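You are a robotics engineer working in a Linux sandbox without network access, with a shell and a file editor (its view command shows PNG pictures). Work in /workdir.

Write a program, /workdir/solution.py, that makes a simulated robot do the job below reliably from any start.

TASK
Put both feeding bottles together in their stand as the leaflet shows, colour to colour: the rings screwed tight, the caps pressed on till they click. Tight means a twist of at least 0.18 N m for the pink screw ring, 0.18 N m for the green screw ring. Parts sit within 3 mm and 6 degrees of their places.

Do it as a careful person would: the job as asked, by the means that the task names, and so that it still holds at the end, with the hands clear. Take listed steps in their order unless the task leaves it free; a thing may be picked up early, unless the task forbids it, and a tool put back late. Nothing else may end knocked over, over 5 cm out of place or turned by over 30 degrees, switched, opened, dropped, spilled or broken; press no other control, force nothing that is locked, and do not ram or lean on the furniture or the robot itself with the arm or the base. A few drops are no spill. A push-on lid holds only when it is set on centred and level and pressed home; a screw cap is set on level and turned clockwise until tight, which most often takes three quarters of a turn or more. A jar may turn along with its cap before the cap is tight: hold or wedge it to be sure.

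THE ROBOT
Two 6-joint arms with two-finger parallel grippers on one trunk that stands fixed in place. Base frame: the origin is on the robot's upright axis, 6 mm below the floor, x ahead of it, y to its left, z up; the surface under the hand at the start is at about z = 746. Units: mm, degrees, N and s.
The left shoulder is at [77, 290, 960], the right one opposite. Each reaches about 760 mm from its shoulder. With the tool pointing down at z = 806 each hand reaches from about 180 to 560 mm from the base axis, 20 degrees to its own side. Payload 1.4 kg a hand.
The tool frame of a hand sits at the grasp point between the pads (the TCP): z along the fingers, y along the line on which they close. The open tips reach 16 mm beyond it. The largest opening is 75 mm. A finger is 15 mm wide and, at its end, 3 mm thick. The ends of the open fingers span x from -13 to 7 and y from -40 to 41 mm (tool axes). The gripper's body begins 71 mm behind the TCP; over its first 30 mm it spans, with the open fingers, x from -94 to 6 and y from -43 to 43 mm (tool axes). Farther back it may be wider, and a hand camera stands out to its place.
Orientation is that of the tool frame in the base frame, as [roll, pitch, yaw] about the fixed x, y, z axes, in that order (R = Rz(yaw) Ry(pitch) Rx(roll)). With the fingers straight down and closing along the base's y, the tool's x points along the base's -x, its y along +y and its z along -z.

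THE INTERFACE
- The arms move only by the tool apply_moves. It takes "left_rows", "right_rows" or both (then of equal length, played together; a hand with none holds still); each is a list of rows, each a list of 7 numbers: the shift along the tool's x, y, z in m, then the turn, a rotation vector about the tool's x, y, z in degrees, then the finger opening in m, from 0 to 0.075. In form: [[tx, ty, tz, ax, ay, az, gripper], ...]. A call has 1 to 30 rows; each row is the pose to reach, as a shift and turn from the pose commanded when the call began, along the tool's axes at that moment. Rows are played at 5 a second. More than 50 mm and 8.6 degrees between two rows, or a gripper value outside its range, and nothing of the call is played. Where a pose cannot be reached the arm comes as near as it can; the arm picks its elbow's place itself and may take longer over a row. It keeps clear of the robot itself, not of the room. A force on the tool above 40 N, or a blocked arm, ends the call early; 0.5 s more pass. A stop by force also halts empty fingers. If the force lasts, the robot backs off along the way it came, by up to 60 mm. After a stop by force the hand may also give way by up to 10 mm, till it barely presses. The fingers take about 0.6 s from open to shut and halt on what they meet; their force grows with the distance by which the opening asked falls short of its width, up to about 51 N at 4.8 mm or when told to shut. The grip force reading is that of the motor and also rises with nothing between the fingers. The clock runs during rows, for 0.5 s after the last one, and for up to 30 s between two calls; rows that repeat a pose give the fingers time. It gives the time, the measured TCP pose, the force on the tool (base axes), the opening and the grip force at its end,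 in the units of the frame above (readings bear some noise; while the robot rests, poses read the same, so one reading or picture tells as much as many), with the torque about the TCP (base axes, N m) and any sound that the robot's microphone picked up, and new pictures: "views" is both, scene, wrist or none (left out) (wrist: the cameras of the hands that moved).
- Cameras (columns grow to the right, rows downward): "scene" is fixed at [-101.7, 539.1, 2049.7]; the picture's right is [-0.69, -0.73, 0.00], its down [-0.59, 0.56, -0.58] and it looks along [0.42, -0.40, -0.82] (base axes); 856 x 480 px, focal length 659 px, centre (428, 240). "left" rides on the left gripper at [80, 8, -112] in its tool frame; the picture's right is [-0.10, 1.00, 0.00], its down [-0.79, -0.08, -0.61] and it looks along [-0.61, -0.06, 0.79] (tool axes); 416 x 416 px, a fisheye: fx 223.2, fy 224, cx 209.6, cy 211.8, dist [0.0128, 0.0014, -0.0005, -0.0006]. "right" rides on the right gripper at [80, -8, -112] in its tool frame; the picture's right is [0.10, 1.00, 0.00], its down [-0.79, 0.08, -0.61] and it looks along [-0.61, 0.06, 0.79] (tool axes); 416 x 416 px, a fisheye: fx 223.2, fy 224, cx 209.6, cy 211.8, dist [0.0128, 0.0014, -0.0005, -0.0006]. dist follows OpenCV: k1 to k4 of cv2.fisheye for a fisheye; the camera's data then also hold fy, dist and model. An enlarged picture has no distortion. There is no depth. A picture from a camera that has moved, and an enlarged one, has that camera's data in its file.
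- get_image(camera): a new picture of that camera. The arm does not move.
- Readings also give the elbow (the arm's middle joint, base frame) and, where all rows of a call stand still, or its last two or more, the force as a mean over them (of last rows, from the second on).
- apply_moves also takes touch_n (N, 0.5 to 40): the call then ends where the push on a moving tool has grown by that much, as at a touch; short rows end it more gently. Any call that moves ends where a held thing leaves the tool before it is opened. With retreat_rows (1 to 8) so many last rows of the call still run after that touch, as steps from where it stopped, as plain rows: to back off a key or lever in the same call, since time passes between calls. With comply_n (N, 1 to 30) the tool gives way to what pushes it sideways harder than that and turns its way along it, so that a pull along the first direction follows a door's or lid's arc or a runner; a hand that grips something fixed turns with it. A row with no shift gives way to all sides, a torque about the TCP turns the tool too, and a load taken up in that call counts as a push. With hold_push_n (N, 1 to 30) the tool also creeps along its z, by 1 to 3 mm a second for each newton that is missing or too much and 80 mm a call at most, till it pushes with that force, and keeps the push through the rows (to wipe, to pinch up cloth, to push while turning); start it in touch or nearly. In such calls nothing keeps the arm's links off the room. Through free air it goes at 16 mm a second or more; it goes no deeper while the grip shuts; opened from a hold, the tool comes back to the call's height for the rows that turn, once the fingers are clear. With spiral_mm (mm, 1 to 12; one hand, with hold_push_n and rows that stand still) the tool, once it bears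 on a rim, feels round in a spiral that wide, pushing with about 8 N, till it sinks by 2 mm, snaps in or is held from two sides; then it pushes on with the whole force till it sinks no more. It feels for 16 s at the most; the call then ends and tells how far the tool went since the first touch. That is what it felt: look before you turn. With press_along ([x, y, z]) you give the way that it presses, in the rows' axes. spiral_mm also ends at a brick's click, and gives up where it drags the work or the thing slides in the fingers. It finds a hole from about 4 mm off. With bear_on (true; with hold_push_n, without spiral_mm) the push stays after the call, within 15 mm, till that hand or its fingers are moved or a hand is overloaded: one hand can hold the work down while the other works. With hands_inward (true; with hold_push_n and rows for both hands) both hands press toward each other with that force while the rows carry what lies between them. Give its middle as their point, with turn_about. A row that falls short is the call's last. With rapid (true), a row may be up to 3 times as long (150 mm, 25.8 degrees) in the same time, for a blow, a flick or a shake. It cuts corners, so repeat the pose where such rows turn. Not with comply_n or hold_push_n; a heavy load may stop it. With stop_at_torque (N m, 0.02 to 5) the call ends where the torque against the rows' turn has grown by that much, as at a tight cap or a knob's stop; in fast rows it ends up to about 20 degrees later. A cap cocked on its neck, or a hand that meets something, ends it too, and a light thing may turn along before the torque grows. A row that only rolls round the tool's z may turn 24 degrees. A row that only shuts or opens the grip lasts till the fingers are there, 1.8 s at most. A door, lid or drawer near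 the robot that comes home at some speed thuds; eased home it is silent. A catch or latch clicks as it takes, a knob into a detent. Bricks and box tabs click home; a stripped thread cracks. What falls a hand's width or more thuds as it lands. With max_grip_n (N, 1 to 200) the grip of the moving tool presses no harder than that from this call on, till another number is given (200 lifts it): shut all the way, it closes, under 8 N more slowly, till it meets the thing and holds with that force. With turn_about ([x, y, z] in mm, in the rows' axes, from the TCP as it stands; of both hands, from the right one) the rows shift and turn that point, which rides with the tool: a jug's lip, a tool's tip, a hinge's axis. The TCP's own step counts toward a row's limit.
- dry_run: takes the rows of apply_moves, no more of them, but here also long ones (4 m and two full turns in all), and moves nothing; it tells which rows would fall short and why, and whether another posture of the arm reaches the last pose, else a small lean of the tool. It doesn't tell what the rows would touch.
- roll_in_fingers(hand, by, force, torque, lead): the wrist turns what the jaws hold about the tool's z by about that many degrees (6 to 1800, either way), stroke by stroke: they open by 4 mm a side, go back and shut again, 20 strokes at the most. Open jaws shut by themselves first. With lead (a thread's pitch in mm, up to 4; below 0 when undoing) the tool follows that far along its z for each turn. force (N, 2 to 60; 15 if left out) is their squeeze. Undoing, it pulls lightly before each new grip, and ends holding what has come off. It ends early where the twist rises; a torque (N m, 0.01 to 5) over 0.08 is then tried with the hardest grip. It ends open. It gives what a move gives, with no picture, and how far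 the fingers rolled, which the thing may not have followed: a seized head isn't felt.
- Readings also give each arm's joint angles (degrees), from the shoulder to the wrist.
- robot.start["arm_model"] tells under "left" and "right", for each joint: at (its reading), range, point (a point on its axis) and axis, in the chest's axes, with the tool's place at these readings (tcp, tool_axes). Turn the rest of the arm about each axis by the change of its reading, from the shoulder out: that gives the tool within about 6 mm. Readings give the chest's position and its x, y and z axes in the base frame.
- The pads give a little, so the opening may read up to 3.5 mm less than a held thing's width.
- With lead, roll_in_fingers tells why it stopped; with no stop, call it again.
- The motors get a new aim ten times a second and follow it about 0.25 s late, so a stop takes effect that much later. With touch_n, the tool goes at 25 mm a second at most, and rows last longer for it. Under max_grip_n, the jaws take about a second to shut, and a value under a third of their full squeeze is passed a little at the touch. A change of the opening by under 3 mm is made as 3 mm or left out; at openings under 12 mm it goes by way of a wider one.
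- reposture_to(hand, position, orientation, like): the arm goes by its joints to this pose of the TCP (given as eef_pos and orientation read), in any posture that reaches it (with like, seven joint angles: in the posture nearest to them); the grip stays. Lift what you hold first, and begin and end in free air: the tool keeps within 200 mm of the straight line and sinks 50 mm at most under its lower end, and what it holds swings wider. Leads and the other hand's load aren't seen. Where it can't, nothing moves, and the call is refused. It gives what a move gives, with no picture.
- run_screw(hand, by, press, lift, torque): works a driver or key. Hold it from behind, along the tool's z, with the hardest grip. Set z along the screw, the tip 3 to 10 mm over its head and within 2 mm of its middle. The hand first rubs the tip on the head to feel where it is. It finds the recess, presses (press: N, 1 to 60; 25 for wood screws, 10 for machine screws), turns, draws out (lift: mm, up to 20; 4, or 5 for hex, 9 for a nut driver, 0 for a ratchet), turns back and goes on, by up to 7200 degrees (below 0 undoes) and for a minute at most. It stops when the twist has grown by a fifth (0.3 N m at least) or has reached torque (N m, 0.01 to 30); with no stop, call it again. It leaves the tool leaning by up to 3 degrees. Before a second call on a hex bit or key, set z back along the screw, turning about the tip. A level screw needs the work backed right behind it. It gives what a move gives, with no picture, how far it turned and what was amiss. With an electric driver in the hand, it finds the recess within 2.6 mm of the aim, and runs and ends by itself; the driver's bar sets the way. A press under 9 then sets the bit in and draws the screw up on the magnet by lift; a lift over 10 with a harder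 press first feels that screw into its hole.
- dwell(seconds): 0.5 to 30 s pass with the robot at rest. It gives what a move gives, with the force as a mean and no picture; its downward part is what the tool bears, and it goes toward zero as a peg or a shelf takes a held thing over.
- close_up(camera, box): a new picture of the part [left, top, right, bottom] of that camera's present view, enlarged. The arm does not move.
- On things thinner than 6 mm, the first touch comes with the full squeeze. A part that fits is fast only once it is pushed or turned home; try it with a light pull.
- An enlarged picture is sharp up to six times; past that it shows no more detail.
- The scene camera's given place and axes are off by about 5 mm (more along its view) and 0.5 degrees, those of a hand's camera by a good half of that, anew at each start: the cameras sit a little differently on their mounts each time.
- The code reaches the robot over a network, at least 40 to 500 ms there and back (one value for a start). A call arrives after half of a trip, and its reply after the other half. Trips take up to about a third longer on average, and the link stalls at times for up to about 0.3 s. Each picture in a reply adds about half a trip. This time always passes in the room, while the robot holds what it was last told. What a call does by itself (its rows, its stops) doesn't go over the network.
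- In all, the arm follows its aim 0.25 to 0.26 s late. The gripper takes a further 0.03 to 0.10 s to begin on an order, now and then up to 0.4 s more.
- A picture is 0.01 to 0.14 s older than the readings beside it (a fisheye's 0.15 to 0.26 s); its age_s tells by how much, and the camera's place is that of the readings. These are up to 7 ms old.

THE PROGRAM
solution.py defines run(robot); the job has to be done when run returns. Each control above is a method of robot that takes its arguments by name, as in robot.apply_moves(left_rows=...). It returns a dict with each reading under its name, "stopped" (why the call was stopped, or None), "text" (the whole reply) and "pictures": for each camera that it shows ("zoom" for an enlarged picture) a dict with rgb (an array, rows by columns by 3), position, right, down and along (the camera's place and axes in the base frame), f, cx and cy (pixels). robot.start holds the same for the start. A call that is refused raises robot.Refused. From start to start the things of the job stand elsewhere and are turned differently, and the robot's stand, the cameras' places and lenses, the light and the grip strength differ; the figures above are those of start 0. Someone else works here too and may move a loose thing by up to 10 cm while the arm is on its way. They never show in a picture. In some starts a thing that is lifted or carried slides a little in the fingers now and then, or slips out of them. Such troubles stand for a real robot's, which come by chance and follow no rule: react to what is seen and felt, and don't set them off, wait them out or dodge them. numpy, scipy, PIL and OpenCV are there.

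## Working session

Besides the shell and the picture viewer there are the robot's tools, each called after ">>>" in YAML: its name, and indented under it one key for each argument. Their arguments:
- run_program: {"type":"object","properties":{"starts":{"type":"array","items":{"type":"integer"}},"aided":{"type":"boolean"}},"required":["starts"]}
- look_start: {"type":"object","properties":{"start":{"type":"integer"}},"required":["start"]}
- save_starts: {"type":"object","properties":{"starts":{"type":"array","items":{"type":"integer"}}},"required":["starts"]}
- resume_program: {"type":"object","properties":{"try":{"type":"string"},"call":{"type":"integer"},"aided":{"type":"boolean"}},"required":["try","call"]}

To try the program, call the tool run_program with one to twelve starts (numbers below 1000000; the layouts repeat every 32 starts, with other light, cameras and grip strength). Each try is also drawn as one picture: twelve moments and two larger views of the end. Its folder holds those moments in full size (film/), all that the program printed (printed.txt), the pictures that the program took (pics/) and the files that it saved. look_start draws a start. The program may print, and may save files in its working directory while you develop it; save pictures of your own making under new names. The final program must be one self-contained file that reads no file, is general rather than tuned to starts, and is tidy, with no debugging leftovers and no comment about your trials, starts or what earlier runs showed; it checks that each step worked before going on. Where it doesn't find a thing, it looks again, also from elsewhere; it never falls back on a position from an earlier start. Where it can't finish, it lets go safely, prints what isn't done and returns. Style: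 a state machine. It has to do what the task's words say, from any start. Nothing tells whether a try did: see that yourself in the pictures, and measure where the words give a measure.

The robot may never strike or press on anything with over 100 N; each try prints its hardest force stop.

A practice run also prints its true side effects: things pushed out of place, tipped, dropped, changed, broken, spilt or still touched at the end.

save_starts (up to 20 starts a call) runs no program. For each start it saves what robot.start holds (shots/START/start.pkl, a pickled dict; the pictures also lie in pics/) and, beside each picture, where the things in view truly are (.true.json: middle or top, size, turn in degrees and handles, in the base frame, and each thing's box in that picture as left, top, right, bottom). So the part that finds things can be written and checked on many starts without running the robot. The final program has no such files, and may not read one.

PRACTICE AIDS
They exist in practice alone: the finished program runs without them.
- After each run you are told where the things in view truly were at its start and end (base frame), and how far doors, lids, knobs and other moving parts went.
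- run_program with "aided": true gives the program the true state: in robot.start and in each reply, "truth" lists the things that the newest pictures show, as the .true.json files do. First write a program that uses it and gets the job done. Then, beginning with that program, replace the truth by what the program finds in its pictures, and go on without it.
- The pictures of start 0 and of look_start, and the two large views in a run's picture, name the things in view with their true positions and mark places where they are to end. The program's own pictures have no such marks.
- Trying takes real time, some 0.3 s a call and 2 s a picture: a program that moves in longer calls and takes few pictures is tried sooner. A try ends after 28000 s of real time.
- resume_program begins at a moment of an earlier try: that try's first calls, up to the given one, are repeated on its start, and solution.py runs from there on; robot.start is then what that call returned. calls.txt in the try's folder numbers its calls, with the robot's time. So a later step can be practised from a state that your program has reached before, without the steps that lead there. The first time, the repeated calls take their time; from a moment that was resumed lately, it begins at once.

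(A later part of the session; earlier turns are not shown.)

```bash
cd /workdir && cat src/70_eyes.py
```

```text
# ---------------------------------------------------------------- looking

class View(Picture):
    """A picture from a hand's camera, placed by what is known of its arm."""

    def __init__(self, shot, arm, table_tint):
        axes = Rotation.from_matrix(np.c_[shot["right"], shot["down"], shot["along"]]).as_matrix()
        self.arm, self.mount = arm, inverse(arm.shoulder @ tool_frame(arm.readings)) @ pose(axes, shot["position"])
        super().__init__(shot, arm.camera(self.mount), table_tint)

    @property
    def eye(self):
        return self.place[:3, 3]

    @cached_property
    def _slopes(self):
        return self.arm.camera_slopes(self.mount)

    def slopes_at(self, point):
        """How something seen at a point moves with the arm's errors."""
        return lever(point - self.eye) @ self._slopes

    def refresh(self):
        self.place = self.arm.camera(self.mount)


class Eyes:
    """Takes pictures, and keeps the world's things and the arms' errors in line with them."""
    NEAR = 330

    def __init__(self, body, world):
        self.body, self.world = body, world
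        self.lenses = {arm: View(body.robot.start["pictures"][arm.name], arm, None) for arm in body.arms}
        self.postures = {arm: arm.readings for arm in body.arms}
        self.clues, self.thorough = {}, False

    def _view(self, arm, shot):
        kept, fresh = np.ones(len(arm.errors)), np.zeros(len(arm.errors))
        kept[arm.PLAY] = np.exp(-norm(arm.readings - self.postures[arm]) / 30)
        fresh[arm.PLAY] = arm.PLAY_SIZE * np.sqrt(1 - kept[arm.PLAY] ** 2)
        self.world.belief.loosen(arm, doubt_of(fresh), kept)
        arm.nudge((kept - 1) * arm.errors)
        self.postures[arm] = arm.readings
        return View(shot, arm, self.lenses[arm].table_tint)

    def wide(self, arm):
        view = self._view(arm, self.body.call("get_image", camera=arm.name)["pictures"][arm.name])
        if view.table_tint is None:
            spots = np.array(list(itertools.product(range(380, 580, 15), range(-350, 351, 20), [self.world.table.height])))
            pixels = view.project(spots[~self.world.hidden(view.eye, spots)])
            view.table_tint = self.lenses[arm].table_tint = commonest_tint(view.rgb, pixels[view.shows(pixels)])
        return view

    def close(self, arm, points, margin=15):
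        """An enlarged picture of some points, with a margin round them."""
        lens = self.lenses[arm]
        lens.refresh()
        size = lens.rgb.shape[0]
        pixels = np.clip(lens.project(points), 0, size)
        scale = lens.scale(points.mean(axis=0))
        half = int(np.clip(max(np.ptp(pixels, axis=0).max() / 2 + margin * scale, 70 * scale), size / 12, size / 3))
        middle = np.clip((pixels.min(axis=0) + pixels.max(axis=0)) / 2, half, size - half).astype(int)
        reply = self.body.call("close_up", camera=arm.name, box=np.r_[middle - half, middle + half].tolist())
        return self._view(arm, reply["pictures"]["zoom"])

    def look_at(self, arm, thing, support=None):
        """An enlarged picture of a thing and of what is near it of its support."""
        points = apply(thing.pose, thing.shape.corners)
        if support:
            more = apply(support.pose, support.shape.corners)
            points = np.vstack([points, more[norm(more - thing.pose[:3, 3], axis=1) < 90]])
        return self.close(arm, points)

    def fit(self, view, thing, guess, doubt, shape=None):
        backdrop = np.zeros(view.rgb.shape[:2], np.uint8)
        for other in self.world.parts:
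            if other is not thing and other.colour == thing.colour and other.state != LOST:
                backdrop |= view.cover(apply(other.pose, other.shape.painted))
        fingers = hand_balls(1, view.arm.opening)[:ON_FINGERS]

        def blends(points):
            mirrored = (cdist(points, apply(view.arm.tool, fingers[:, :3])) - fingers[:, 3]).min(axis=1) < 5
            return mirrored | (sample(backdrop, view.project(points)) > 0)

        if thing.kind == "tube" and self.world.in_a_bottle(apply(guess, 70 * Z)):
            shape = SHAPES["tube's head"]
        return fit_shape(view, shape or thing.shape, thing.colour, guess, doubt,
                         lambda points: self.world.hidden(view.eye, points, [thing]), blends)

    def measure(self, view, thing, slack=1):
        """Fits a thing near where it is believed to be."""
        doubt = self.world.belief.doubt_about({**thing.slopes, view.arm: -view.slopes_at(thing.pose[:3, 3])})
        carry = lever(thing.pose[:3, 3] - thing.middle)
        return self.fit(view, thing, thing.pose, doubt + slack ** 2 * carry @ carry.T)

    @staticmethod
    def _trust(view, thing, fit):
        """The weight of a fit, allowing for the flaws of the shapes."""
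        middle = apply(fit.pose, thing.shape.middle)
        depth, carry = np.r_[0.007 * (middle - view.eye), 0, 0, 0], lever(fit.pose[:3, 3] - middle)
        flaws = (doubt_of(0.25, 0.25, 0.25, 1, 1, 1) + np.outer(depth, depth)) * (60 if thing.colour == "grey" else 9 if thing.carrier else 1)
        flaws[:3, :3] += np.eye(3) * (0.3 / view.scale(middle)) ** 2
        return np.linalg.solve(np.eye(6) + fit.weight @ carry @ flaws @ carry.T, fit.weight)

    def learn(self, view, thing, fit):
        """Corrects the thing and the arm by a fit."""
        slopes = {**thing.slopes, view.arm: -view.slopes_at(fit.pose[:3, 3])}
        self.world.belief.correct(slopes, step_between(thing.pose, fit.pose), self._trust(view, thing, fit))
        view.refresh()

    def confirm(self, view, thing, strict=False):
        """Learns from a thing if the picture shows it where it is believed to be. False where it is missing there."""
        fit, close = self.measure(view, thing), view.fisheye is None
        if close and not fit.good:
            self.world.stir(thing.carrier or thing)
            fit = max(fit, self.measure(view, thing, slack=2), key=lambda one: one.merit)
        if fit.good and (close or fit.seen > 0.4):
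            self.learn(view, thing, fit)
        steady = thing.carrier or thing is self.world.stand
        return fit.good or fit.seen < 0.4 or (close and ((fit.likely and not strict) or bool(steady and fit.support > 0.35)))

    def review(self, arm):
        """Checks the things in view against a new picture, and looks in it for those that are lost."""
        view = self.wide(arm)
        loose = sorted((t for t in self.world.things if t.state == LOOSE), key=lambda t: norm(t.middle - view.eye))
        tops = [t.riders[-1] for t in loose if t.riders and not self.world.lost()]  # a lost part may hide them
        missing = [t for t in loose + tops if not self.confirm(view, t) and t is not self.world.leaflet]
        for thing in missing:
            near = norm(thing.middle - view.eye) < self.NEAR
            if near and (thing.carrier or thing).state == LOOSE and not self.confirm(self.look_at(arm, thing), thing):
                thing.become(LOST)
        view.refresh()
        self.search(view)
        return view

    def _fit_about(self, view, thing, frame, spreads):
        """The best fit about at a pose; in a thorough search, a part may also be perched there askew or end for end."""
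        def fit_from(guess, spread):
            carry = lever(guess[:3, 3] - apply(guess, pivot))
            return self.fit(view, thing, guess, carry @ doubt_of(*[spread] * 3, *[1.5 * spread] * 3) @ carry.T)

        pivot = thing.part.holds[0] * Z if thing.kind in PARTS else thing.shape.middle
        fits = [fit_from(frame, spread) for spread in spreads]
        if self.thorough and thing.kind in PARTS:
            fits += [fit_from(raised(frame @ about(pivot, tilt), rise), 6) for tilt in circle(28, 0, 6) for rise in (5, 25)]
            fits.append(fit_from(end_for_end(thing.shape, max(fits, key=lambda one: one.merit).pose), 2))
        return max(fits, key=lambda one: one.merit + 0.05 * (one is fits[0] and not self.thorough))

    def find_at(self, view, thing, frame):
        """Looks for a thing about at a pose, however it is propped up there. Tells whether it is found."""
        fit = self._fit_about(view, thing, frame, (2, 6))
        if fit.good or (fit.likely and alike(fit.pose, frame, 6, 5)):
            self.world.put(thing, fit.pose)
            self.learn(view, thing, fit)
            return True
        return False

    def find_in_hand(self, view):
        """Measures how the load sits between the fingers. Tells whether it is found."""
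        arm, thing = view.arm, view.arm.load
        pad = apply(arm.tool, PAD)

        def doubt_at(frame, *deviations):
            carry = lever(frame[:3, 3] - pad) @ np.kron(np.eye(2), arm.tool[:3, :3])
            return carry @ doubt_of(*deviations) @ carry.T

        def fits(spread, swung):
            guess = about(pad, swung * arm.tool[:3, 1]) @ thing.pose
            doubt = spread ** 2 * doubt_at(guess, 2, 1, 2, 1.5, 3, 1.5)
            return [self.fit(view, thing, guess, doubt, Squashed(thing.shape, share)) for share in thing.part.squashes]

        fit = max(fits(0.7, 0), key=lambda one: one.merit)
        for swung in (0, 25, -25, 50, -50):
            if fit.support < (0.72 if swung else 0.9):
                fit = max([fit, *fits(3, swung)], key=lambda one: one.merit + 0.06 * (one is fit))
        if fit.good:
            miss, weight = step_between(thing.pose, fit.pose), self._trust(view, thing, fit)
            doubt = doubt_at(thing.pose, 0.7, 1.2, 0.7, 1, 2, 1)
            doubt *= max(1, surprise_of(miss, weight, doubt) / 8) ** 2
            arm.hold = inverse(arm.tool) @ nudged(thing.pose, np.linalg.solve(np.linalg.inv(doubt) + weight, weight @ miss))
            arm.nudge(0)
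        return fit.good or (fit.likely and alike(fit.pose, thing.pose, 8, 8))

    def search(self, view):
        """Looks in a picture for the things that are lost. What has their colour but can't be made out is a clue."""
        for colour in ("wood", "pink", "green", "blue", "amber", "grey"):
            free = self._free(view, [self.world.stand] if self.thorough and colour != "amber" else [])
            for blob, spot in self._blobs(view, colour, free):
                lost = {t.kind: t for t in self.world.things if t.state == LOST and t.colour == colour and t.kind != "leaflet"}
                fallen = [thing for thing in lost.values() if self.thorough and thing.pose is not None and thing.kind in PARTS]
                if not self._identify(view, blob, free, lost.values(), False) and not self._identify(view, blob, free, fallen, True):
                    self.clues[colour] = spot
        if self.world.leaflet.state == LOST:
            self._find_leaflet(view)
        for thing in self.world.lost():
            if thing.pose is not None:
                self._find_again(view, thing)

    def _find_again(self, view, thing):
        """Looks for a lost part where it was, and where it belongs."""
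        for frame in [thing.seat_on(support) for support in self.world.places_for(thing)] + [thing.pose]:
            if self._fit_about(view, thing, frame, (3.5,)).support > 0.45:
                found = self.find_at(self.close(view.arm, apply(frame, thing.shape.corners), 25), thing, frame)
                view.refresh()
                if found:
                    return self.world.note_seated()

    def _free(self, view, ignored):
        """A mask of the pixels that no known thing covers."""
        covered = np.zeros(view.rgb.shape[:2], np.uint8)
        for thing in self.world.things:
            if thing.state != LOST and thing not in [self.world.leaflet, *ignored]:
                covered |= view.cover(apply(thing.pose, thing.shape.pieces))
        return 1 - cv2.dilate(covered, np.ones((3, 3), np.uint8))

    def _blobs(self, view, colour, free):
        """Free patches of a lost thing's colour that lie on the table, with their spots there, the largest first."""
        world = self.world
        if not any(thing.state == LOST and thing.colour == colour for thing in world.things):
            return
        share = view.colour("wood") / 2 + view.colour("amber") if colour in ("wood", "amber") else view.colour(colour)
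        mask = np.uint8(share > 0.5) & free
        _, labels, stats, centres = cv2.connectedComponentsWithStats(mask, connectivity=4)
        for label in 1 + np.argsort(-stats[1:, cv2.CC_STAT_AREA]):
            spot = view.on_level(centres[label], world.table.height + 30)
            area = stats[label, cv2.CC_STAT_AREA] / view.scale(spot) ** 2
            if 350 < area < 40000 and 100 < spot[0] < 950 and abs(spot[1]) < 800:
                blob = np.uint8(labels == label)
                around = cv2.dilate(blob, np.ones((3, 3), np.uint8), iterations=int(15 * view.scale(spot)) + 2) > blob
                if view.colour("table")[around].mean() > 0.2:
                    yield cv2.drawContours(blob, cv2.findContours(blob, cv2.RETR_EXTERNAL, cv2.CHAIN_APPROX_SIMPLE)[0], -1, 1, -1), spot

    def _lay_over(self, view, blob, free, shape, tilt, bearing):
        """How well a resting shape can cover a blob, and its pose when it does."""
        def centre_of(mask):
            moments = cv2.moments(mask, True)
            return np.array([moments["m10"], moments["m01"]]) / max(moments["m00"], 1)

        frame = shift(self.world.table.height * Z) @ resting(shape, tilt, bearing)
        paint = apply(frame, shape.painted.mean(axis=(0, 1)))
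        spot = view.on_level(centre_of(blob), paint[2])
        frame = shift(spot - paint) @ frame
        frame = shift(spot - view.on_level(centre_of(view.cover(apply(frame, shape.painted))), paint[2])) @ frame
        cover = view.cover(apply(frame, shape.painted)) & (free | blob)
        return cv2.countNonZero(cover & blob) / cv2.countNonZero(cover | blob), frame

    def _fit_new(self, view, thing, tilt, guess, slack):
        """Fits a thing of which only the direction from the camera is known, and that it rests on the table at that tilt."""
        frame = shift(self.world.table.height * Z) @ resting(thing.shape, tilt, bearing_of(guess, tilt))
        middle = view.on_level(view.project(apply(guess, thing.shape.middle)), apply(frame, thing.shape.middle)[2])
        frame = shift(middle * [1, 1, 0]) @ frame
        turning = 10 if tilt % 180 or thing not in self.world.parts else 1
        doubt = self.world.belief.doubt_about({self.world.table: World.RISE, view.arm: -view.slopes_at(middle)})
        weight = np.linalg.inv(doubt + doubt_of(200, 200, 2 * slack, 1.5 * slack, 1.5 * slack, turning))
        ray = unit(middle - view.eye)
        weight[:3, :3] += (np.eye(3) - np.outer(ray, ray)) / (2 + thing.shape.size / 10) ** 2
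        carry = lever(frame[:3, 3] - middle)
        doubt = carry @ np.linalg.inv(weight) @ carry.T
        fit = self.fit(view, thing, frame, doubt)
        fit.support -= max(surprise_of(step_between(frame, fit.pose), fit.weight, doubt) - 15, 0) / 150
        return fit

    def _identify(self, view, blob, free, things, propped):
        """Finds out which of the things a blob is, and how it rests or is propped up. Tells whether it is one of them."""
        guesses, slack = [], 8 if propped else 1
        for thing in things:
            for tilt in range(0, 181, 30) if propped else thing.shape.rests:
                bearings = range(0, 360, 15) if tilt % 180 or thing not in self.world.parts else [0]
                laid = sorted((self._lay_over(view, blob, free, thing.shape, tilt, bearing) for bearing in bearings), key=lambda one: -one[0])
                guesses += [(overlap, thing, tilt, frame) for overlap, frame in laid[:4]]
        least = max([0.55] + [guess[0] for guess in guesses]) - 0.22
        rough = [(self._fit_new(view, thing, tilt, frame, slack), thing, tilt) for overlap, thing, tilt, frame in guesses if overlap > least]
        rough = sorted((one for one in rough if one[0].merit > 0.55 and one[0].seen > 0.55), key=lambda one: -one[0].merit)
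        if not rough:
            return False
        close = self.close(view.arm, apply(rough[0][0].pose, rough[0][1].shape.corners), 25)
        guesses = [(thing, tilt, fit.pose) for fit, thing, tilt in rough]
        guesses += [(thing, 180 - tilt, end_for_end(thing.shape, frame))
                    for thing, tilt, frame in guesses if tilt and (propped or 180 - tilt in thing.shape.rests)]
        fit, thing, tilt = max(((self._fit_new(close, thing, tilt, frame, slack), thing, tilt) for thing, tilt, frame in guesses),
                               key=lambda one: one[0].merit + 0.04 * (one[2] == 0))
        if fit.support < (0.8 if propped or tilt == 180 else 0.72) or fit.seen < (0.75 if propped else 0.55):
            return False
        if propped:
            self.world.put(thing, fit.pose)
        else:
            self.world.lay(thing, fit.pose, tilt)
        self.learn(close, thing, fit)
        view.refresh()
        return True

    def _find_leaflet(self, view):
        """Finds the leaflet by its lower edges; it faces the robot from behind the parts."""
        leaflet = self.world.leaflet
        edges = leaflet.shape.outline(view.eye, leaflet.colour, 20)
        x, y, bearing = np.mgrid[480:800:8, -450:451:12, -21:22:3].reshape(3, -1)
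        frames = shift(np.c_[x, y, np.full(len(x), self.world.table.height)]) @ spin(Z, bearing)
        inside, outside = (np.array_split(view.project(apply(frames, edges.points + way * edges.outward)), 4) for way in (-14, 14))
        scores = [(sample(view.colour("grey"), a) * sample(view.colour("table"), b) * view.shows(a)).sum(axis=1) for a, b in zip(inside, outside)]
        fit = self.fit(view, leaflet, frames[np.argmax(np.concatenate(scores))], doubt_of(8, 8, 2, 1, 1, 2))
        if fit.support > 0.7 and fit.seen > 0.55 and fit.weight[1, 1] > 0.5:
            self.world.lay(leaflet, fit.pose, 0)
            self.learn(view, leaflet, fit)
```

```bash
cd /workdir && cat src/80_planner.py
```

```text
# ---------------------------------------------------------------- planning

RISE, CLEAR = 60, 45
SPIN_STEP = 10
SPINS = spin(Z, np.arange(0, 360, SPIN_STEP))


def grips_at(height, angles):
    """Tool poses in a part's frame: the pads on its axis at that height, the fingers at these angles to the axis."""
    return shift(height * Z) @ spin(Y, 180 - np.asarray(angles)) @ shift(-PAD)


FOOT_GRIP = grips_at(16, 90) @ shift(19 * Z)


def runs_of(good):
    """For each spin, how far the tool can go on clockwise through good ones."""
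    later = np.stack([np.roll(good, count, axis=-1) for count in range(len(SPINS))])
    return SPIN_STEP * (np.cumprod(later, axis=0).sum(axis=0) - 1)


def for_strokes(costs):
    """The costs of spins as the beginnings of screwing strokes."""
    runs = runs_of(costs < costs.min(axis=-1, keepdims=True) + 5)
    return np.where(runs > 0, 0.8 * costs.min(axis=-1, keepdims=True) + 0.2 * costs + 600 / np.maximum(runs, 1), np.inf)


@dataclass
class Move:
    """An arm takes a thing with a grip (the tool's pose in the thing's frame), for its support or for a rest on the table."""
    cost: float
    arm: Arm
    thing: Thing
    grip: np.ndarray
    support: Thing = None
    rest: np.ndarray = None
    drags: np.ndarray = None  # how the hand is drawn over a thing that it only rolls, and on till it is off it


class Planner:
    """Chooses grips, places and ways that the arms can reach with room to spare."""
    LIMIT_MARGINS = np.array([3, 3, 4, 4, 4, 4])
    LIMIT_SCALES = np.array([8, 8, 12, 8, 8, 8])
    LEAST_GAP, TRAVEL_GAP = 3, 28
    REGRIP_COST = 5
    TIPPED = 104  # the tilt from which a thing that stood on its head falls on its side
    SIGHT_LINE = np.linspace((76, 0, -92), (58, 0, -40), 3)

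    def __init__(self, world):
        self.world = world
        self.random = np.random.default_rng(0)
        self.spots = np.zeros((0, 3))
        self.daring = 0

    def note_table(self):
        """The table surely reaches between the things that stand on it. The nearest of them may be close to its edge."""
        seen = [thing.pose[:2, 3] for thing in self.world.things if thing.state == LOOSE and thing is not self.world.leaflet]
        if len(seen) > 2 and not len(self.spots):
            sides = np.vstack([ConvexHull(seen).equations, (-1, 0, np.min(seen, axis=0)[0] + 50)])
            grid = np.mgrid[150:800:20, -700:700:20, 1:2].reshape(3, -1).T
            self.spots = grid[(grid @ sides.T).max(axis=1) < 0] * [1, 1, 0]

    def strain(self, arm, tools, opening, away, ignored=(), laden=False, least=LEAST_GAP):
        """The cost of coming straight to each tool pose from that far away; infinite where it can't be done."""
        costs = np.full(tools.shape[:-2], np.inf)
        usable = tools[..., 2, 2] < 0.3
        tools, away = tools[usable], np.broadcast_to(away, usable.shape + (3,))[usable]
        angles = arm.angles_for(shift(np.array([0, 0.25, 0.6, 1])[:, None, None] * away) @ tools)
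        leeway = arm.leeway(angles).min(axis=0) - self.LIMIT_MARGINS
        reached = leeway.min(axis=1) > 0
        usable[usable] = reached
        if reached.any():
            gaps = self.world.gaps(arm, angles[:, reached].reshape(-1, 6), opening, ignored, laden)
            gaps = gaps.reshape(len(angles), reached.sum(), -1).min(axis=0) - least
            tilts = np.degrees(np.arccos(np.minimum(-tools[reached, 2, 2], 1)))
            sight = self.world.room(apply(tools[reached], self.SIGHT_LINE), ignored).min(axis=1)
            total = (4 * np.exp(-leeway[reached] / self.LIMIT_SCALES).sum(axis=1) + 8 * np.exp(-gaps / 4).sum(axis=1)
                     + 3 * np.exp(-np.maximum(sight, 0) / 8) + ((tilts - 15) / 35) ** 2)
            costs[usable] = np.where(gaps.min(axis=1) > 0, total, np.inf)
        return costs

    def _options(self, thing, frame, grips, away, ignored):
        """For each arm, grip and spin about its axis, the cost of handling a thing at a pose."""
        tools = frame @ SPINS @ grips[:, None]
        uneven = tools[..., 2, 1] ** 2 / (0.01 if abs(frame[2, 2]) < 0.5 else 0.1)
        costs = np.full((len(self.world.arms), *uneven.shape), np.inf)
        for cost, arm in zip(costs, self.world.arms):
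            cost[uneven < 15] = self.strain(arm, tools[uneven < 15], thing.part.opening, away, [*ignored, *self.world.arms])
        return costs + uneven

    def _grips(self, thing):
        """The ways to hold a thing in which nothing but the pads touches it, and their costs."""
        grips, costs = [], []
        for rank, height in enumerate(thing.part.holds):
            tools = grips_at(height, np.arange(-175, 180, 10) if thing.pose[2, 2] < 0.9 else np.arange(-40, 75, 5))
            balls = hand_balls(1, 2 * thing.shape.radius_at(height))
            gaps = np.min([member.shape.distance(apply(inverse(member.pose) @ thing.pose @ tools, balls[:, :3])) - balls[:, 3]
                           for member in thing.family], axis=0)
            free = (gaps[:, :ON_FINGERS].min(axis=1) > -2.5) & (gaps[:, ON_FINGERS:].min(axis=1) > 4)
            end_on = norm(apply(tools, CAMERA_BALLS[:1, :3])[:, 0, :2], axis=1) < 55
            grips, costs = [*grips, *tools[free]], [*costs, *(3 * rank + 8 * end_on[free])]
        return np.array(grips), np.array(costs)

    def rests(self, thing, as_it_is=False):
        """Some free poses on the table for a thing, in which it keeps still or else just keeps its tilt."""
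        tilts = [tilt for tilt in thing.shape.rests if tilt < 180]
        if as_it_is:
            tilts = [angle_between(thing.pose[:3, 2], Z)]
        elif abs(thing.pose[2, 2]) > 0.9:
            tilts = tilts[:1] if thing.pose[2, 2] > 0 else [self.TIPPED]
        if not len(self.spots):
            return np.zeros((0, 4, 4))
        spots = self.random.choice(self.spots, 1500) + self.world.table.height * Z
        poses = np.array([resting(thing.shape, tilt, 0) for tilt in tilts])
        frames = shift(spots) @ spin(Z, self.random.uniform(0, 360, len(spots))) @ self.random.choice(poses, len(spots))
        room = self.world.room(apply(frames, thing.shape.skin), thing.family).min(axis=1)
        return frames[room > 26][:40 if tilts == [0] else 150]

    def _takes(self, thing, grips):
        """For each arm and grip, the best tool pose in the thing's frame for taking it where it is, and its cost.

        Where that is hard, more spins are tried, and a thin stem is taken askew: the fingers turn it as they shut.
        """
        pads = shift(apply(grips, PAD[None])[:, 0])
        thin = np.array([thing.shape.radius_at(height) < 8 for height in pads[:, 2, 3]])
        best = np.full((len(self.world.arms), len(grips)), np.inf)
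        takes, phase, skews = np.broadcast_to(grips, best.shape + (4, 4)), 0, np.zeros(len(grips))
        for _ in range(30):
            varied = spin(Z, phase) @ pads @ spin(X, skews) @ np.linalg.inv(pads) @ grips
            costs = self._options(thing, thing.pose, varied, self.way_up(thing), self.world.foreseen) + (skews[:, None] / 25) ** 2
            takes = np.where((costs.min(axis=2) < best)[..., None, None], SPINS[costs.argmin(axis=2)] @ varied, takes)
            best = np.minimum(best, costs.min(axis=2))
            if best.min() < 6:
                break
            phase, skews = self.random.uniform(0, SPIN_STEP), thin * self.random.uniform(-55, 55)
        return takes, best + self.daring * self.random.random(best.shape)

    def transfer(self, thing, support, direct=True):
        """The first move on the cheapest way of a thing to its support, which may lead by rests on the table."""
        grips, grip_costs = self._grips(thing)
        takes, start = self._takes(thing, grips)
        if np.isinf(start).all() and abs(thing.pose[2, 2]) < 0.5:
            return min((self._rolling(thing, arm) for arm in self.world.arms), key=lambda move: move.cost)
        end = self._options(thing, thing.seat_on(support), grips, max(RISE, thing.part.hover) * Z, thing.family)
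        end = (for_strokes(end) if thing.kind == "ring" else end).min(axis=2) + grip_costs
        end[:, apply(grips, PAD[None])[:, 0, 2] < thing.part.guide] = np.inf
        onward, rests = end[None], []
        if not direct or (start + end).min() > start.min() + end.min() + self.REGRIP_COST:
            rests = self.rests(thing)
            stops = np.reshape([self._options(thing, rest, grips, RISE * Z, thing.family).min(axis=2) for rest in rests], (-1, *end.shape))
            for _ in range(3):
                values = (stops + onward.min(axis=0)).min(axis=(1, 2), keepdims=True) + self.REGRIP_COST
                onward = np.concatenate([end[None], stops + grip_costs + values])
        totals = start + onward
        totals[0] += 0 if direct else np.inf
        stop, arm, grip = np.unravel_index(np.argmin(totals), totals.shape)
        return Move(totals.min(), self.world.arms[arm], thing, takes[arm, grip], *((None, rests[stop - 1]) if stop else (support, None)))

    def _rolling(self, thing, arm):
        """The move that lays the flat of the shut fingers on a lying thing and rolls its head toward the arm."""
        def on_flat(across, back):
            return np.c_[across, sides * (5 - back / 4), FINGERTIP - back]

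        def is_flat(across, back, margin):
            return (margin - back < across) & (across < 4 - margin) & (back > 4 + margin)

        height, axis, count = thing.part.holds[0], thing.pose[:3, 2] * [1, 1, 0], 12000
        top = apply(thing.pose, height * Z) + thing.shape.radius_at(height) * Z
        outward = top - arm.shoulder[:3, 3]
        way = unit(-np.cross(axis, Z) * np.sign(np.cross(axis, Z) @ outward) - 0.2 * axis)
        tilts, swings, across, back, lengths = self.random.uniform((62, -45, -45, 4, 6), (74, 45, 4, 45, 35), (count, 5)).T
        sides = self.random.choice((1, -1), count)
        frames = shift(top) @ spin(Z, heading(outward) + swings) @ spin(Y, 180 - tilts) @ spin(Z, 90 * sides)
        slides = lengths[:, None] * (way @ frames[:, :3, :3])
        first, last = (across, back), (across - slides[:, 0], back + slides[:, 2])
        tools = frames @ shift(-on_flat(*first))
        drags = (frames @ shift(-on_flat(*last)) - tools)[:, :3, 3] + np.outer(lengths, way)
        tools, drags, lengths = (values[is_flat(*first, 0) & is_flat(*last, 6)] for values in (tools, drags, lengths))
        drags = np.array([drags, drags + 20 * way + 14 * Z])
        ignored = [thing, *self.world.arms, *self.world.foreseen]
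        costs = 600 / lengths + sum(self.strain(arm, tools, 0, away, ignored) for away in (RISE * Z, *drags))
        best = np.argmin(costs)
        return Move(costs[best], arm, thing, inverse(thing.pose) @ tools[best], drags=drags[:, best])

    def rescue(self):
        """A move that brings a part out from where the bottles in their stand would shut it off, if there is one."""
        world = self.world
        bottles = [Thing(bottle.kind, bottle.colour, bottle.seat_on(world.stand)) for bottle in world.bottles]
        world.foreseen = bottles + [Thing("teat", "amber", raised(bottle.pose, PARTS["teat"].seat)) for bottle in bottles]
        moves = []
        for thing in world.parts[len(bottles):]:
            if thing.state == LOOSE and not moves:
                grips = self._grips(thing)[0]
                now, later = (self._options(thing, thing.pose, grips, self.way_up(thing), ignored).min()
                              for ignored in (world.foreseen, world.bottles))
                if later >= now + self.REGRIP_COST:
                    moves = [move for move in [self.transfer(thing, bottles[thing.colour == "green"], direct=False)] if move.cost < np.inf]
        world.foreseen = []
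        return moves

    def regrip(self, rider, to_screw):
        """The move that takes hold of a part on its bottle."""
        grips, grip_costs = self._grips(rider)
        costs = self._options(rider, rider.pose, grips, self.way_up(rider), ())
        costs = (for_strokes(costs) if to_screw else costs) + (grip_costs + self.daring * self.random.random(costs.shape[:2]))[..., None]
        arm, grip, turned = np.unravel_index(np.argmin(costs), costs.shape)
        return Move(costs.min(), self.world.arms[arm], rider, SPINS[turned] @ grips[grip], rider.carrier)

    def placing(self, arm, frames, final):
        """Which of some poses is best for the load of an arm, and the best spin about its axis there."""
        thing = arm.load
        rise = max(RISE, thing.part.hover) if final else RISE
        costs = np.reshape([self._options(thing, frame, inverse(arm.hold)[None], rise * Z, thing.family)[self.world.arms.index(arm)]
                            for frame in frames], (-1, len(SPINS)))
        if np.isinf(costs).all():
            raise Trouble(f"the {thing} cannot be put down as it is held")
        choice, turned = np.unravel_index(np.argmin(np.minimum(for_strokes(costs), costs + 99) if final and thing.kind == "ring" else costs), costs.shape)
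        return frames[choice], SPINS[turned]

    def stroke(self, arm, frame, step):
        """Sets of joint angles that turn the tool clockwise about the axis of a frame, as far as it goes well."""
        def turned(angles):
            return frame @ spin(Z, -angles) @ inverse(frame) @ arm.tool

        costs = self.strain(arm, turned(np.arange(10, 250, 5)), arm.opening, CLEAR * Z, [*arm.load.family, *self.world.arms])
        reach = 5 + 5 * np.cumprod(costs < costs.min() + 7).sum()
        return arm.angles_for(turned(np.arange(0, reach + 1, step)))

    def meeting(self, arm):
        """A pose for the bottle that an arm holds by its ring, and a grip on its foot for the other arm."""
        holder, count, level = self.world.other(arm), 200, self.world.table.height
        ignored = [*arm.load.family, *self.world.arms]
        frames = (shift(self.random.uniform((300, -220, level + 50), (580, 220, level + 220), (count, 3)))
                  @ spin(X, self.random.uniform(-35, 35, count)) @ spin(Y, self.random.uniform(-25, 25, count)))[:, None] @ SPINS
        tools, clamps = frames @ inverse(arm.hold), frames @ FOOT_GRIP
        turning = self.strain(arm, tools, arm.opening, 0, ignored, laden=True, least=self.TRAVEL_GAP)
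        holding = self.strain(holder, clamps, WIDE_OPEN, -RISE * clamps[..., :3, 2], ignored, least=self.TRAVEL_GAP)
        starts = for_strokes(turning)
        totals = starts.min(axis=1) + holding.min(axis=1) + (frames[:, 0, 2, 3] - level) / 150
        for i in np.argsort(totals)[:np.isfinite(totals).sum()]:
            start, side = np.argmin(starts[i]), np.argmin(holding[i])
            centres, radii = arm.balls(arm.angles_for(tools[i, np.isfinite(turning[i])]), arm.opening)
            others, sizes = holder.balls(holder.angles_for(clamps[i, side]), WIDE_OPEN)
            gaps = (norm(centres[:, :, None] - others, axis=3) - sizes).min(axis=(0, 2)) - radii
            if gaps[:ON_FINGERS].min() > 8 and gaps[ON_FINGERS:].min() > 24:
                return frames[i, start], inverse(frames[i, start]) @ clamps[i, side]
        raise Trouble("there is no room for the hands to meet")

    def lookout(self, arm, mount, point):
        """Joint angles, different each time, at which the camera of an arm sees a point beyond the fingers."""
        angles = self.random.uniform((-80, -15, -45, -80, -40, -100), (80, 60, 30, -12, 40, 100), (400, 6))
        angles = angles[self.world.gaps(arm, angles, WIDE_OPEN).min(axis=1) > self.TRAVEL_GAP]
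        tools = arm.base @ tool_frame(angles)
        cameras = tools @ mount
        sights = point - cameras[:, :3, 3]
        scores = (unit(sights) * (cameras @ spin(X, 20))[:, :3, 2]).sum(axis=1) - abs(norm(sights, axis=1) - 300) / 1000
        return angles[np.argmax(scores - 9 * (tools[:, 2, 3] < self.world.table.height + 190))]

    def way_up(self, thing):
        """The straight lift that frees a thing; close to the robot's shelf it slants away from that."""
        height = max(RISE, thing.part.hover) if thing.middle[2] > self.world.table.height + 66 else RISE
        return np.array([np.clip(215 - thing.middle[0], 0, 60), 0, height])

    def route(self, arm, goal):
        """Sets of joint angles by way of which an arm gets to a goal with room to spare."""
        for share in (1, 0.8, 0.6, 0.4):
            path = self._path(arm, goal, share * self.TRAVEL_GAP)
            if path is not None:
                return path
        raise Trouble(f"there is no free way for the {arm.name} arm")

    def _path(self, arm, goal, gap):
        """The shortest way by random postures that keeps a gap from everything, or None."""
        ends = np.array([arm.angles, goal])

        def room(angles):
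            return self.world.gaps(arm, angles, max(arm.opening, arm.gap), laden=bool(arm.load)).min(axis=1)

        def roomy(angles):
            wanted = (at_ends - 3 + 0.12 * cdist(angles * arm.SWEEP, ends * arm.SWEEP)).min(axis=1)
            return room(angles) > np.minimum(wanted, gap)

        at_ends = room(ends)
        shares = np.clip(self.random.uniform(-0.5, 1.5, (300, 1)), 0, 1)
        nodes = ends[0] + shares * (ends[1] - ends[0]) + self.random.normal(size=(300, 6)) * self.random.uniform(1, 6, (300, 1)) ** 2
        nodes = np.vstack([ends, nodes[roomy(nodes) & (arm.leeway(nodes) > self.LIMIT_MARGINS).all(axis=1)]])
        lengths, clear = cdist(nodes * arm.SWEEP, nodes * arm.SWEEP) + 40, set()
        for _ in range(600):
            before, path = dijkstra(lengths, indices=0, return_predecessors=True)[1], [1]
            while path[0] > 0:
                path.insert(0, before[path[0]])
            if path[0] < 0:
                break
            for leg in sorted(set(itertools.pairwise(path)) - clear):
                if roomy(np.linspace(nodes[leg[0]], nodes[leg[1]], int(lengths[leg] / 14))).all():
                    clear.add(leg)
                else:
                    lengths[leg] = np.inf
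            if clear.issuperset(itertools.pairwise(path)):
                return nodes[path[1:]]
        return None
```

```bash
cd /workdir && cat src/90_job.py
```

```text
# ---------------------------------------------------------------- the job, as a state machine

# A picture or posture so odd that the reckoning fails counts as trouble, too.
MISHAPS = (Trouble, ArithmeticError, LookupError, ValueError, cv2.error)


class State(Enum):
    SURVEY = auto()
    CHOOSE = auto()
    SEARCH = auto()
    ROLL = auto()
    PICK = auto()
    LIFT = auto()
    CARRY = auto()
    SET_DOWN = auto()
    ALIGN = auto()
    LOWER = auto()
    SCREW = auto()
    CLAMP = auto()
    TIGHTEN = auto()
    PRESS = auto()
    RELEASE = auto()
    CHECK = auto()
    RECOVER = auto()
    INSPECT = auto()
    FINISH = auto()
    DONE = auto()


class Job:
    """Each state has a method of its name, which does a step, checks it and returns the next state."""
    # Tool poses from a shoulder: bearing to its own side, distance, height, tilt outward, lean and roll.
    PARKED = (45, 270, 50, 10, 0, 0)
    LOOKOUTS = ((-20, 330, 100, 32, 0, 0), (-45, 270, 50, 8, 0, 0), (-50, 400, 60, 25, 10, -55), (15, 330, 60, 25, -10, 50))
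    MOST_STATES, MOST_SETBACKS, MOST_SEARCHES, MOST_TRIES_A_HOLD = 1500, 12, 24, 3
    TIGHT = 0.4           # N m, with a margin over what is asked
    SCREW_PUSH = 10       # N; it also keeps the bottle from turning in its hole
    THREAD_TURN = 640     # degrees after which a ring should be down
    # Where a part is tried while it strikes its support: toward the camera, which judges distance least well, and aside (mm).
    PROBES = ((0.7, 0), (2, 0), (-0.6, 0), (0.5, 1.4), (0.5, -1.4), (3.3, 0), (-1.9, 0))
    PRESS_PUSHES = (6, 12, 17, 21, 25, 29, 33)

    def __init__(self, robot):
        self.body = Body(robot)
        self.world = World(self.body.arms)
        self.eyes = Eyes(self.body, self.world)
        self.planner = Planner(self.world)
        self.move = self.spin = self.released = self.failed = None
        self.fewest_open = len(self.world.open_steps())
        self.setbacks = self.searches = self.tries = self.probe = 0
        self.inspected = False

    def run(self, state=State.SURVEY):
        for count in itertools.count():
            if state is State.DONE:
                return
            spent = count > self.MOST_STATES or self.setbacks > self.MOST_SETBACKS
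            if (spent and state in (State.CHOOSE, State.CARRY)) or self.setbacks > 2 * self.MOST_SETBACKS:
                state = State.FINISH
            state = self.step(state)

    def step(self, state):
        try:
            return getattr(self, state.name.lower())()
        except MISHAPS as trouble:
            print(f"{state.name.lower()}: {trouble}")
            self.setbacks += 1
            self.tries += 1
            if state is not State.RECOVER:
                self.failed = state
            return State.RECOVER

    @staticmethod
    def posture(arm, bearing, distance, height, tilt, lean, roll):
        return joint_angles(spin(Z, bearing * arm.side) @ shift((distance, 0, height)) @ spin(Y, 180 - tilt)
                            @ spin(X, lean * arm.side) @ spin(Z, roll * arm.side))

    def go(self, arm, angles):
        if norm(angles - arm.angles) > 4:
            arm.travel(self.planner.route(arm, angles))

    def park(self, arm):
        self.go(arm, self.posture(arm, *self.PARKED))

    def go_over(self, opening):
        """Goes over the thing of the move. Tells whether it is still where the move was planned for."""
        arm, thing, grip = self.move.arm, self.move.thing, self.move.grip
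        planned, arm.gap = thing.pose @ grip, opening
        self.park(self.world.other(arm))
        self.go(arm, arm.angles_for(shift(self.planner.way_up(thing)) @ planned))
        self.world.stir(thing.carrier or thing)
        self.eyes.review(arm)
        if LOST in (thing.state, (thing.carrier or thing).state) or not alike(planned, thing.pose @ grip, 12, 8):
            return False
        arm.way_out = shift(self.planner.way_up(thing)) @ thing.pose @ grip
        arm.settle(arm.way_out, tolerance=4)
        return True

    def look_toward(self, spot):
        """Looks at a spot on the table from a new place."""
        arm = min(self.world.arms, key=lambda arm: norm(spot - arm.shoulder[:2, 3]) + self.planner.random.uniform(0, 200))
        self.park(self.world.other(arm))
        self.go(arm, self.planner.lookout(arm, self.eyes.lenses[arm].mount, np.r_[spot, self.world.table.height]))
        self.eyes.review(arm)

    def goal(self):
        """Where the load is to come to rest."""
        move = self.move
        return (move.arm.load.seat_on(move.support) if move.support else move.rest) @ self.spin

    def tool_over_goal(self, height):
        tool = raised(self.goal(), height) @ inverse(self.move.arm.hold)
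        toward_camera = unit((apply(tool, CAMERA_BALLS[0, :3]) - self.goal()[:3, 3]) * [1, 1, 0])
        return shift(np.dot(self.PROBES[self.probe], [toward_camera, np.cross(Z, toward_camera)])) @ tool

    def settle_load(self, height, **options):
        """Brings the point of the load that first meets its support over its goal."""
        arm, part = self.move.arm, self.move.arm.load.part
        arm.settle(self.tool_over_goal(height), point=apply(arm.hold, part.guide * Z), **options)

    def load_height(self):
        return (self.move.arm.load.pose - self.goal())[2, 3]

    def check_thing(self, strict=False):
        """Measures where the thing is that is to be taken."""
        arm, thing = self.move.arm, self.move.thing
        if not self.eyes.confirm(self.eyes.look_at(arm, thing), thing, strict):
            thing.become(LOST)
            raise Trouble(f"the {thing} is no longer in front of the fingers")

    def check_load(self, view):
        """Measures how the load is held. It has to be seen before it goes into its place."""
        if not view.arm.holds() or (not self.eyes.find_in_hand(view) and self.move.support):
            raise Trouble(f"the {view.arm.load} is not in the hand as it should be")

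    def clicked(self):
        return any("snap" in sound for sound in self.body.sounds)

    def is_down(self, ring):
        return ring.turned >= self.THREAD_TURN * (1 if ring.proud < 2.5 else 2)

    # ------------------------------------------------------------ the states

    def survey(self):
        """Looks over the table from high up with both cameras."""
        for arm in self.body.arms:
            arm.travel([self.posture(arm, *self.PARKED)])
        for arm in self.body.arms:
            for lookout in self.LOOKOUTS:
                arm.travel([self.posture(arm, *lookout)])
                self.eyes.review(arm)
            arm.travel([self.posture(arm, *self.PARKED)])
        return State.CHOOSE

    def choose(self):
        """Plans the next move for the first step of the leaflet that is not done."""
        world, planner = self.world, self.planner
        world.note_seated()
        steps = world.open_steps()
        if len(steps) < self.fewest_open:
            self.fewest_open, self.setbacks = len(steps), 0
        if not steps:
            return State.FINISH if self.inspected else State.INSPECT
        if world.lost():
            return State.SEARCH if self.searches < self.MOST_SEARCHES else State.FINISH
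        planner.note_table()
        planner.daring = self.setbacks
        self.eyes.clues, self.eyes.thorough = {}, False
        kind = steps[0][0]
        begun = [rider for bottle in world.bottles for rider in bottle.riders if rider.kind == kind and (kind, bottle) in steps]
        moves = [planner.regrip(rider, kind == "ring" and not self.is_down(rider)) for rider in begun]
        if len(steps) == len(world.parts):
            moves = planner.rescue()
        wanted = [(thing, support) for thing in world.parts for support in world.places_for(thing)
                  if thing.kind == kind and thing.state == LOOSE and not thing.sits_on(support)]
        moves = moves or [planner.transfer(thing, support) for thing, support in wanted]
        if all(move.cost == np.inf for move in moves):
            for thing, _ in wanted:
                thing.become(LOST)
            raise Trouble(f"no way was found to handle a {kind}")
        self.move, self.inspected = min(moves, key=lambda move: move.cost), False
        return State.PICK if self.move.drags is None else State.ROLL

    def search(self):
        """Looks for a lost thing from a new place: where there is a clue, farther and farther round where it was, or anywhere."""
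        lost, random = self.world.lost(), self.planner.random
        spot = random.uniform((250, -500), (700, 500))
        if self.searches % 3 < 2 and lost[0].colour in self.eyes.clues:
            spot = self.eyes.clues.pop(lost[0].colour)[:2]
        elif self.searches < self.MOST_SEARCHES / 2 and lost[0].pose is not None:
            spot = lost[0].middle[:2] + random.normal(0, 20 * self.searches, 2)
        self.searches += 1
        self.eyes.thorough = self.searches > 2
        self.look_toward(spot)
        if len(self.world.lost()) < len(lost):
            self.searches = 0
        return State.CHOOSE

    def roll(self):
        """Rolls a thing that lies too far away to be taken nearer, under the flat of the fingers."""
        arm, thing, grip = self.move.arm, self.move.thing, self.move.grip
        if self.go_over(opening=0):
            arm.line(thing.pose @ grip, pace=6)
            arm.way_out = shift(self.move.drags[-1]) @ arm.way_out
            arm.line(*(shift(self.move.drags) @ thing.pose @ grip), pace=6)
            arm.back_out()
            thing.become(LOST)
        return State.CHOOSE

    def pick(self):
        """Takes hold of a thing."""
        arm, thing, grip = self.move.arm, self.move.thing, self.move.grip
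        self.tries = 0
        self.body.sounds.clear()
        if not self.go_over(thing.part.opening):
            return State.CHOOSE
        if thing.state == LOOSE:
            self.check_thing(strict=self.setbacks < self.MOST_SETBACKS / 2)
        arm.line(raised(thing.pose @ grip, 2))
        self.check_thing()
        arm.settle(thing.pose @ grip, point=PAD)
        arm.shut(thing.part.squeeze)
        width = 2 * thing.shape.radius_at(apply(grip, PAD)[2])
        if not min(thing.part.squashes) * width - 7 < arm.opening < width + 5:
            raise Trouble(f"the fingers shut to {arm.opening} mm on the {thing}")
        if thing.state == SEATED and not self.is_down(thing):
            arm.take(thing)
            return State.SCREW if thing.kind == "ring" else State.PRESS
        if thing.state == SEATED:
            self.move.support = self.world.stand
        arm.take(thing.carrier or thing)
        return State.LIFT

    def lift(self):
        arm, thing, load = self.move.arm, self.move.thing, self.move.arm.load
        before, arm.way_out = load.pose, shift(self.planner.way_up(load)) @ arm.tool
        arm.back_out()
        if not arm.holds():
            raise Trouble(f"the {load} did not come along")
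        if load is thing:
            return State.CARRY
        view = self.eyes.look_at(arm, load, self.world.stand)
        if self.eyes.find_in_hand(view) or not self.eyes.fit(view, load, before, doubt_of(2, 2, 2, 2, 2, 2)).good:
            return State.CLAMP
        arm.take(thing)
        self.world.lay(load, before, 0)
        self.move.support, thing.turned = load, 0.0
        raise Trouble(f"the {thing} came off its bottle")

    def carry(self):
        """Takes the load over its place, and looks at both."""
        move, arm, self.probe = self.move, self.move.arm, 0
        if self.tries >= self.MOST_TRIES_A_HOLD or move.support not in self.world.places_for(arm.load):
            move.support = None
        if move.support:
            places = [arm.load.seat_on(move.support)]
        elif self.tries or move.rest is None:
            places = self.planner.rests(arm.load, as_it_is=self.tries > self.MOST_TRIES_A_HOLD)
        else:
            places = [move.rest]
        move.rest, self.spin = self.planner.placing(arm, places, bool(move.support))
        hover = arm.load.part.hover if move.support else RISE
        planned = self.tool_over_goal(hover)
        self.go(arm, arm.angles_for(planned))
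        if move.support:
            self.world.stir(move.support)
        self.eyes.review(arm)
        self.check_load(self.eyes.look_at(arm, arm.load))
        if (move.support and move.support not in self.world.places_for(arm.load)) or not alike(planned, self.tool_over_goal(hover), 15, 10):
            raise Trouble(f"the {arm.load} or its place has shifted")
        arm.way_out = self.tool_over_goal(hover)
        self.settle_load(hover, tolerance=3)
        return State.ALIGN if move.support else State.SET_DOWN

    def set_down(self):
        """Lowers the load onto the table."""
        self.move.arm.line(self.tool_over_goal(6))
        self.move.arm.settle(self.tool_over_goal(0), tolerance=1.2)
        return State.RELEASE

    def align(self):
        """Lines the load up by eye just over its support."""
        arm, support, part = self.move.arm, self.move.support, self.move.arm.load.part
        arm.line(self.tool_over_goal(part.entry + 11))
        for _ in range(3):
            view, before = self.eyes.look_at(arm, arm.load, support), arm.tool
            self.eyes.confirm(view, support)
            self.check_load(view)
            self.settle_load(part.entry + 4, tolerance=0.8)
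            if alike(before, arm.tool, 14, 4):
                break
        return State.LOWER

    def lower(self):
        """Lowers the load into its place: gently at first, to feel whether it enters."""
        arm, part = self.move.arm, self.move.arm.load.part
        entered = max(part.entry - 7, part.release)
        self.settle_load(entered, tolerance=1.3, tries=3)
        down = self.load_height() < entered + 3.7
        if down and part.bears:
            arm.line(self.tool_over_goal(part.release - 2), pace=5)
            down = self.load_height() < max(entered - 1, part.release + 4)
        elif down:
            self.settle_load(part.release, tolerance=1.3, tries=3)
            down = self.load_height() < part.release + 2.8
        if down:
            return {"ring": State.SCREW, "cap": State.PRESS}.get(arm.load.kind, State.RELEASE)
        if self.probe + 1 == len(self.PROBES):
            raise Trouble(f"the {arm.load} does not go down into its place")
        self.probe += 1
        return State.ALIGN

    def screw(self):
        """Turns a ring by one stroke while pushing its bottle into the stand."""
        arm, ring = self.move.arm, self.move.thing
        step, before = 4, arm.tool
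        path = self.planner.stroke(arm, pose(self.move.support.pose[:3, :3], ring.pose[:3, 3]), step)
        arm.follow([path[0], path[0], *path], push=self.SCREW_PUSH * (1.6 if ring.turned > self.THREAD_TURN else 1), rest=2)
        ring.turned += -heading((arm.tool @ inverse(before))[:3, 0]) % 360
        return State.RELEASE

    def clamp(self):
        """Holds the bottle out by its ring, and takes its foot with the other hand."""
        arm, bottle = self.move.arm, self.move.arm.load
        holder = self.world.other(arm)
        frame, grip = self.planner.meeting(arm)
        self.go(arm, arm.angles_for(frame @ inverse(arm.hold)))
        self.check_load(self.eyes.look_at(arm, bottle))
        holder.gap = WIDE_OPEN
        self.go(holder, holder.angles_for(bottle.pose @ grip @ shift(-RISE * Z)))
        holder.way_out = holder.tool
        view = self.eyes.look_at(holder, bottle)
        fit = self.eyes.fit(view, bottle, bottle.pose, doubt_of(4, 4, 4, 2, 2, 2))
        target = (fit.pose if fit.good else bottle.pose) @ grip
        holder.settle(target @ shift(-RISE * Z), tolerance=3)
        holder.line(target)
        holder.settle(target, tolerance=1.5)
        holder.shut(40)
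        if not 44 < holder.opening < 56:
            raise Trouble(f"the foot of the {bottle} is not in the hand")
        return State.TIGHTEN

    def tighten(self):
        """Turns the ring in small steps till the hand on the bottle feels the twist."""
        arm, ring, bottle = self.move.arm, self.move.thing, self.move.arm.load
        holder, frame = self.world.other(arm), bottle.pose
        holder.relax()

        def twist():
            force, torque = holder.wrench[:3], holder.wrench[3:]
            return -frame[:3, 2] @ (torque + np.cross(holder.tool[:3, 3] - frame[:3, 3], force) / 1000)

        idle = twist()
        for angles in self.planner.stroke(arm, frame, 2)[1:]:
            arm.follow([angles], rest=0)
            if twist() - max(idle, 0) > self.TIGHT:
                ring.fast = True
                break
        else:
            ring.turned = self.THREAD_TURN - 200
        arm.relax()
        holder.open(WIDE_OPEN)
        holder.back_out()
        self.park(holder)
        return State.CARRY

    def press(self):
        """Pushes a cap harder and harder till it clicks."""
        arm, cap = self.move.arm, self.move.thing
        arm.shut(40)
        height = arm.tool[2, 3]
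        for push in self.PRESS_PUSHES:
            arm.follow([arm.angles], push)
            if self.clicked():
                return State.RELEASE
            if height - arm.tool[2, 3] > 8 + 0.8 * push:
                break
        raise Trouble(f"the {cap} did not click")

    def release(self):
        arm, self.released = self.move.arm, self.move.arm.load
        self.released.become(LOST)
        self.released.fast |= self.released.kind == "cap" and self.clicked()
        arm.open(self.move.thing.part.opening)
        arm.way_out = raised(arm.tool, CLEAR)
        arm.back_out()
        return State.CHECK

    def check(self):
        """Looks how the thing that was let go has come to rest."""
        arm, support, thing = self.move.arm, self.move.support, self.released
        if support:
            self.world.stir(support)
            thing.become(LOOSE)
            view = self.eyes.look_at(arm, thing, support)
            self.eyes.confirm(view, support)
            if not self.eyes.find_at(view, thing, thing.seat_on(support)) or not thing.sits_on(support):
                thing.become(LOST)
                raise Trouble(f"the {thing} does not sit in its place")
        else:
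            self.eyes.review(arm)
        return State.CHOOSE

    def recover(self):
        """Frees the hands after trouble. What is still held and free to be carried is put in its place anew."""
        carrying = self.failed in (State.LIFT, State.CARRY, State.SET_DOWN, State.ALIGN, State.LOWER, State.CLAMP, State.TIGHTEN)
        for arm in sorted(self.body.arms, key=lambda arm: bool(arm.load)):
            arm.get_in_step()
            if arm.load:
                arm.play([arm.command], rest=4)
            if arm.load and not (carrying and arm.holds()):
                self.move.support = None if carrying else self.move.support
                return State.RELEASE
            if not arm.load and not arm.gap:
                arm.open(WIDE_OPEN)
            arm.back_out()
            if self.world.other(arm).load:
                self.park(arm)
        return State.CARRY if any(arm.load for arm in self.body.arms) else State.CHOOSE

    def inspect(self):
        """Looks at the finished bottles once more."""
        self.inspected = True
        self.look_toward(self.world.stand.middle[:2])
        return State.CHOOSE

    def finish(self):
        """Lets go of what is still held, takes the hands away and tells what is left undone."""
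        for arm in sorted(self.body.arms, key=lambda arm: bool(arm.load)):
            with suppress(*MISHAPS):
                arm.get_in_step()
                if arm.load:
                    self.move.support = None
                    rests = self.planner.rests(arm.load, as_it_is=self.tries > self.MOST_TRIES_A_HOLD)
                    self.move.rest, self.spin = self.planner.placing(arm, rests, False)
                    self.go(arm, arm.angles_for(self.tool_over_goal(RISE)))
                    self.set_down()
            with suppress(*MISHAPS):
                arm.open(WIDE_OPEN)
                arm.back_out()
                self.park(arm)
        undone = [f"the {kind} step of the {bottle}" for kind, bottle in self.world.open_steps()]
        print("Not done: " + ", ".join(undone) if undone else "Both bottles are put together in their stand.")
        return State.DONE


def run(robot):
    Job(robot).run()
```

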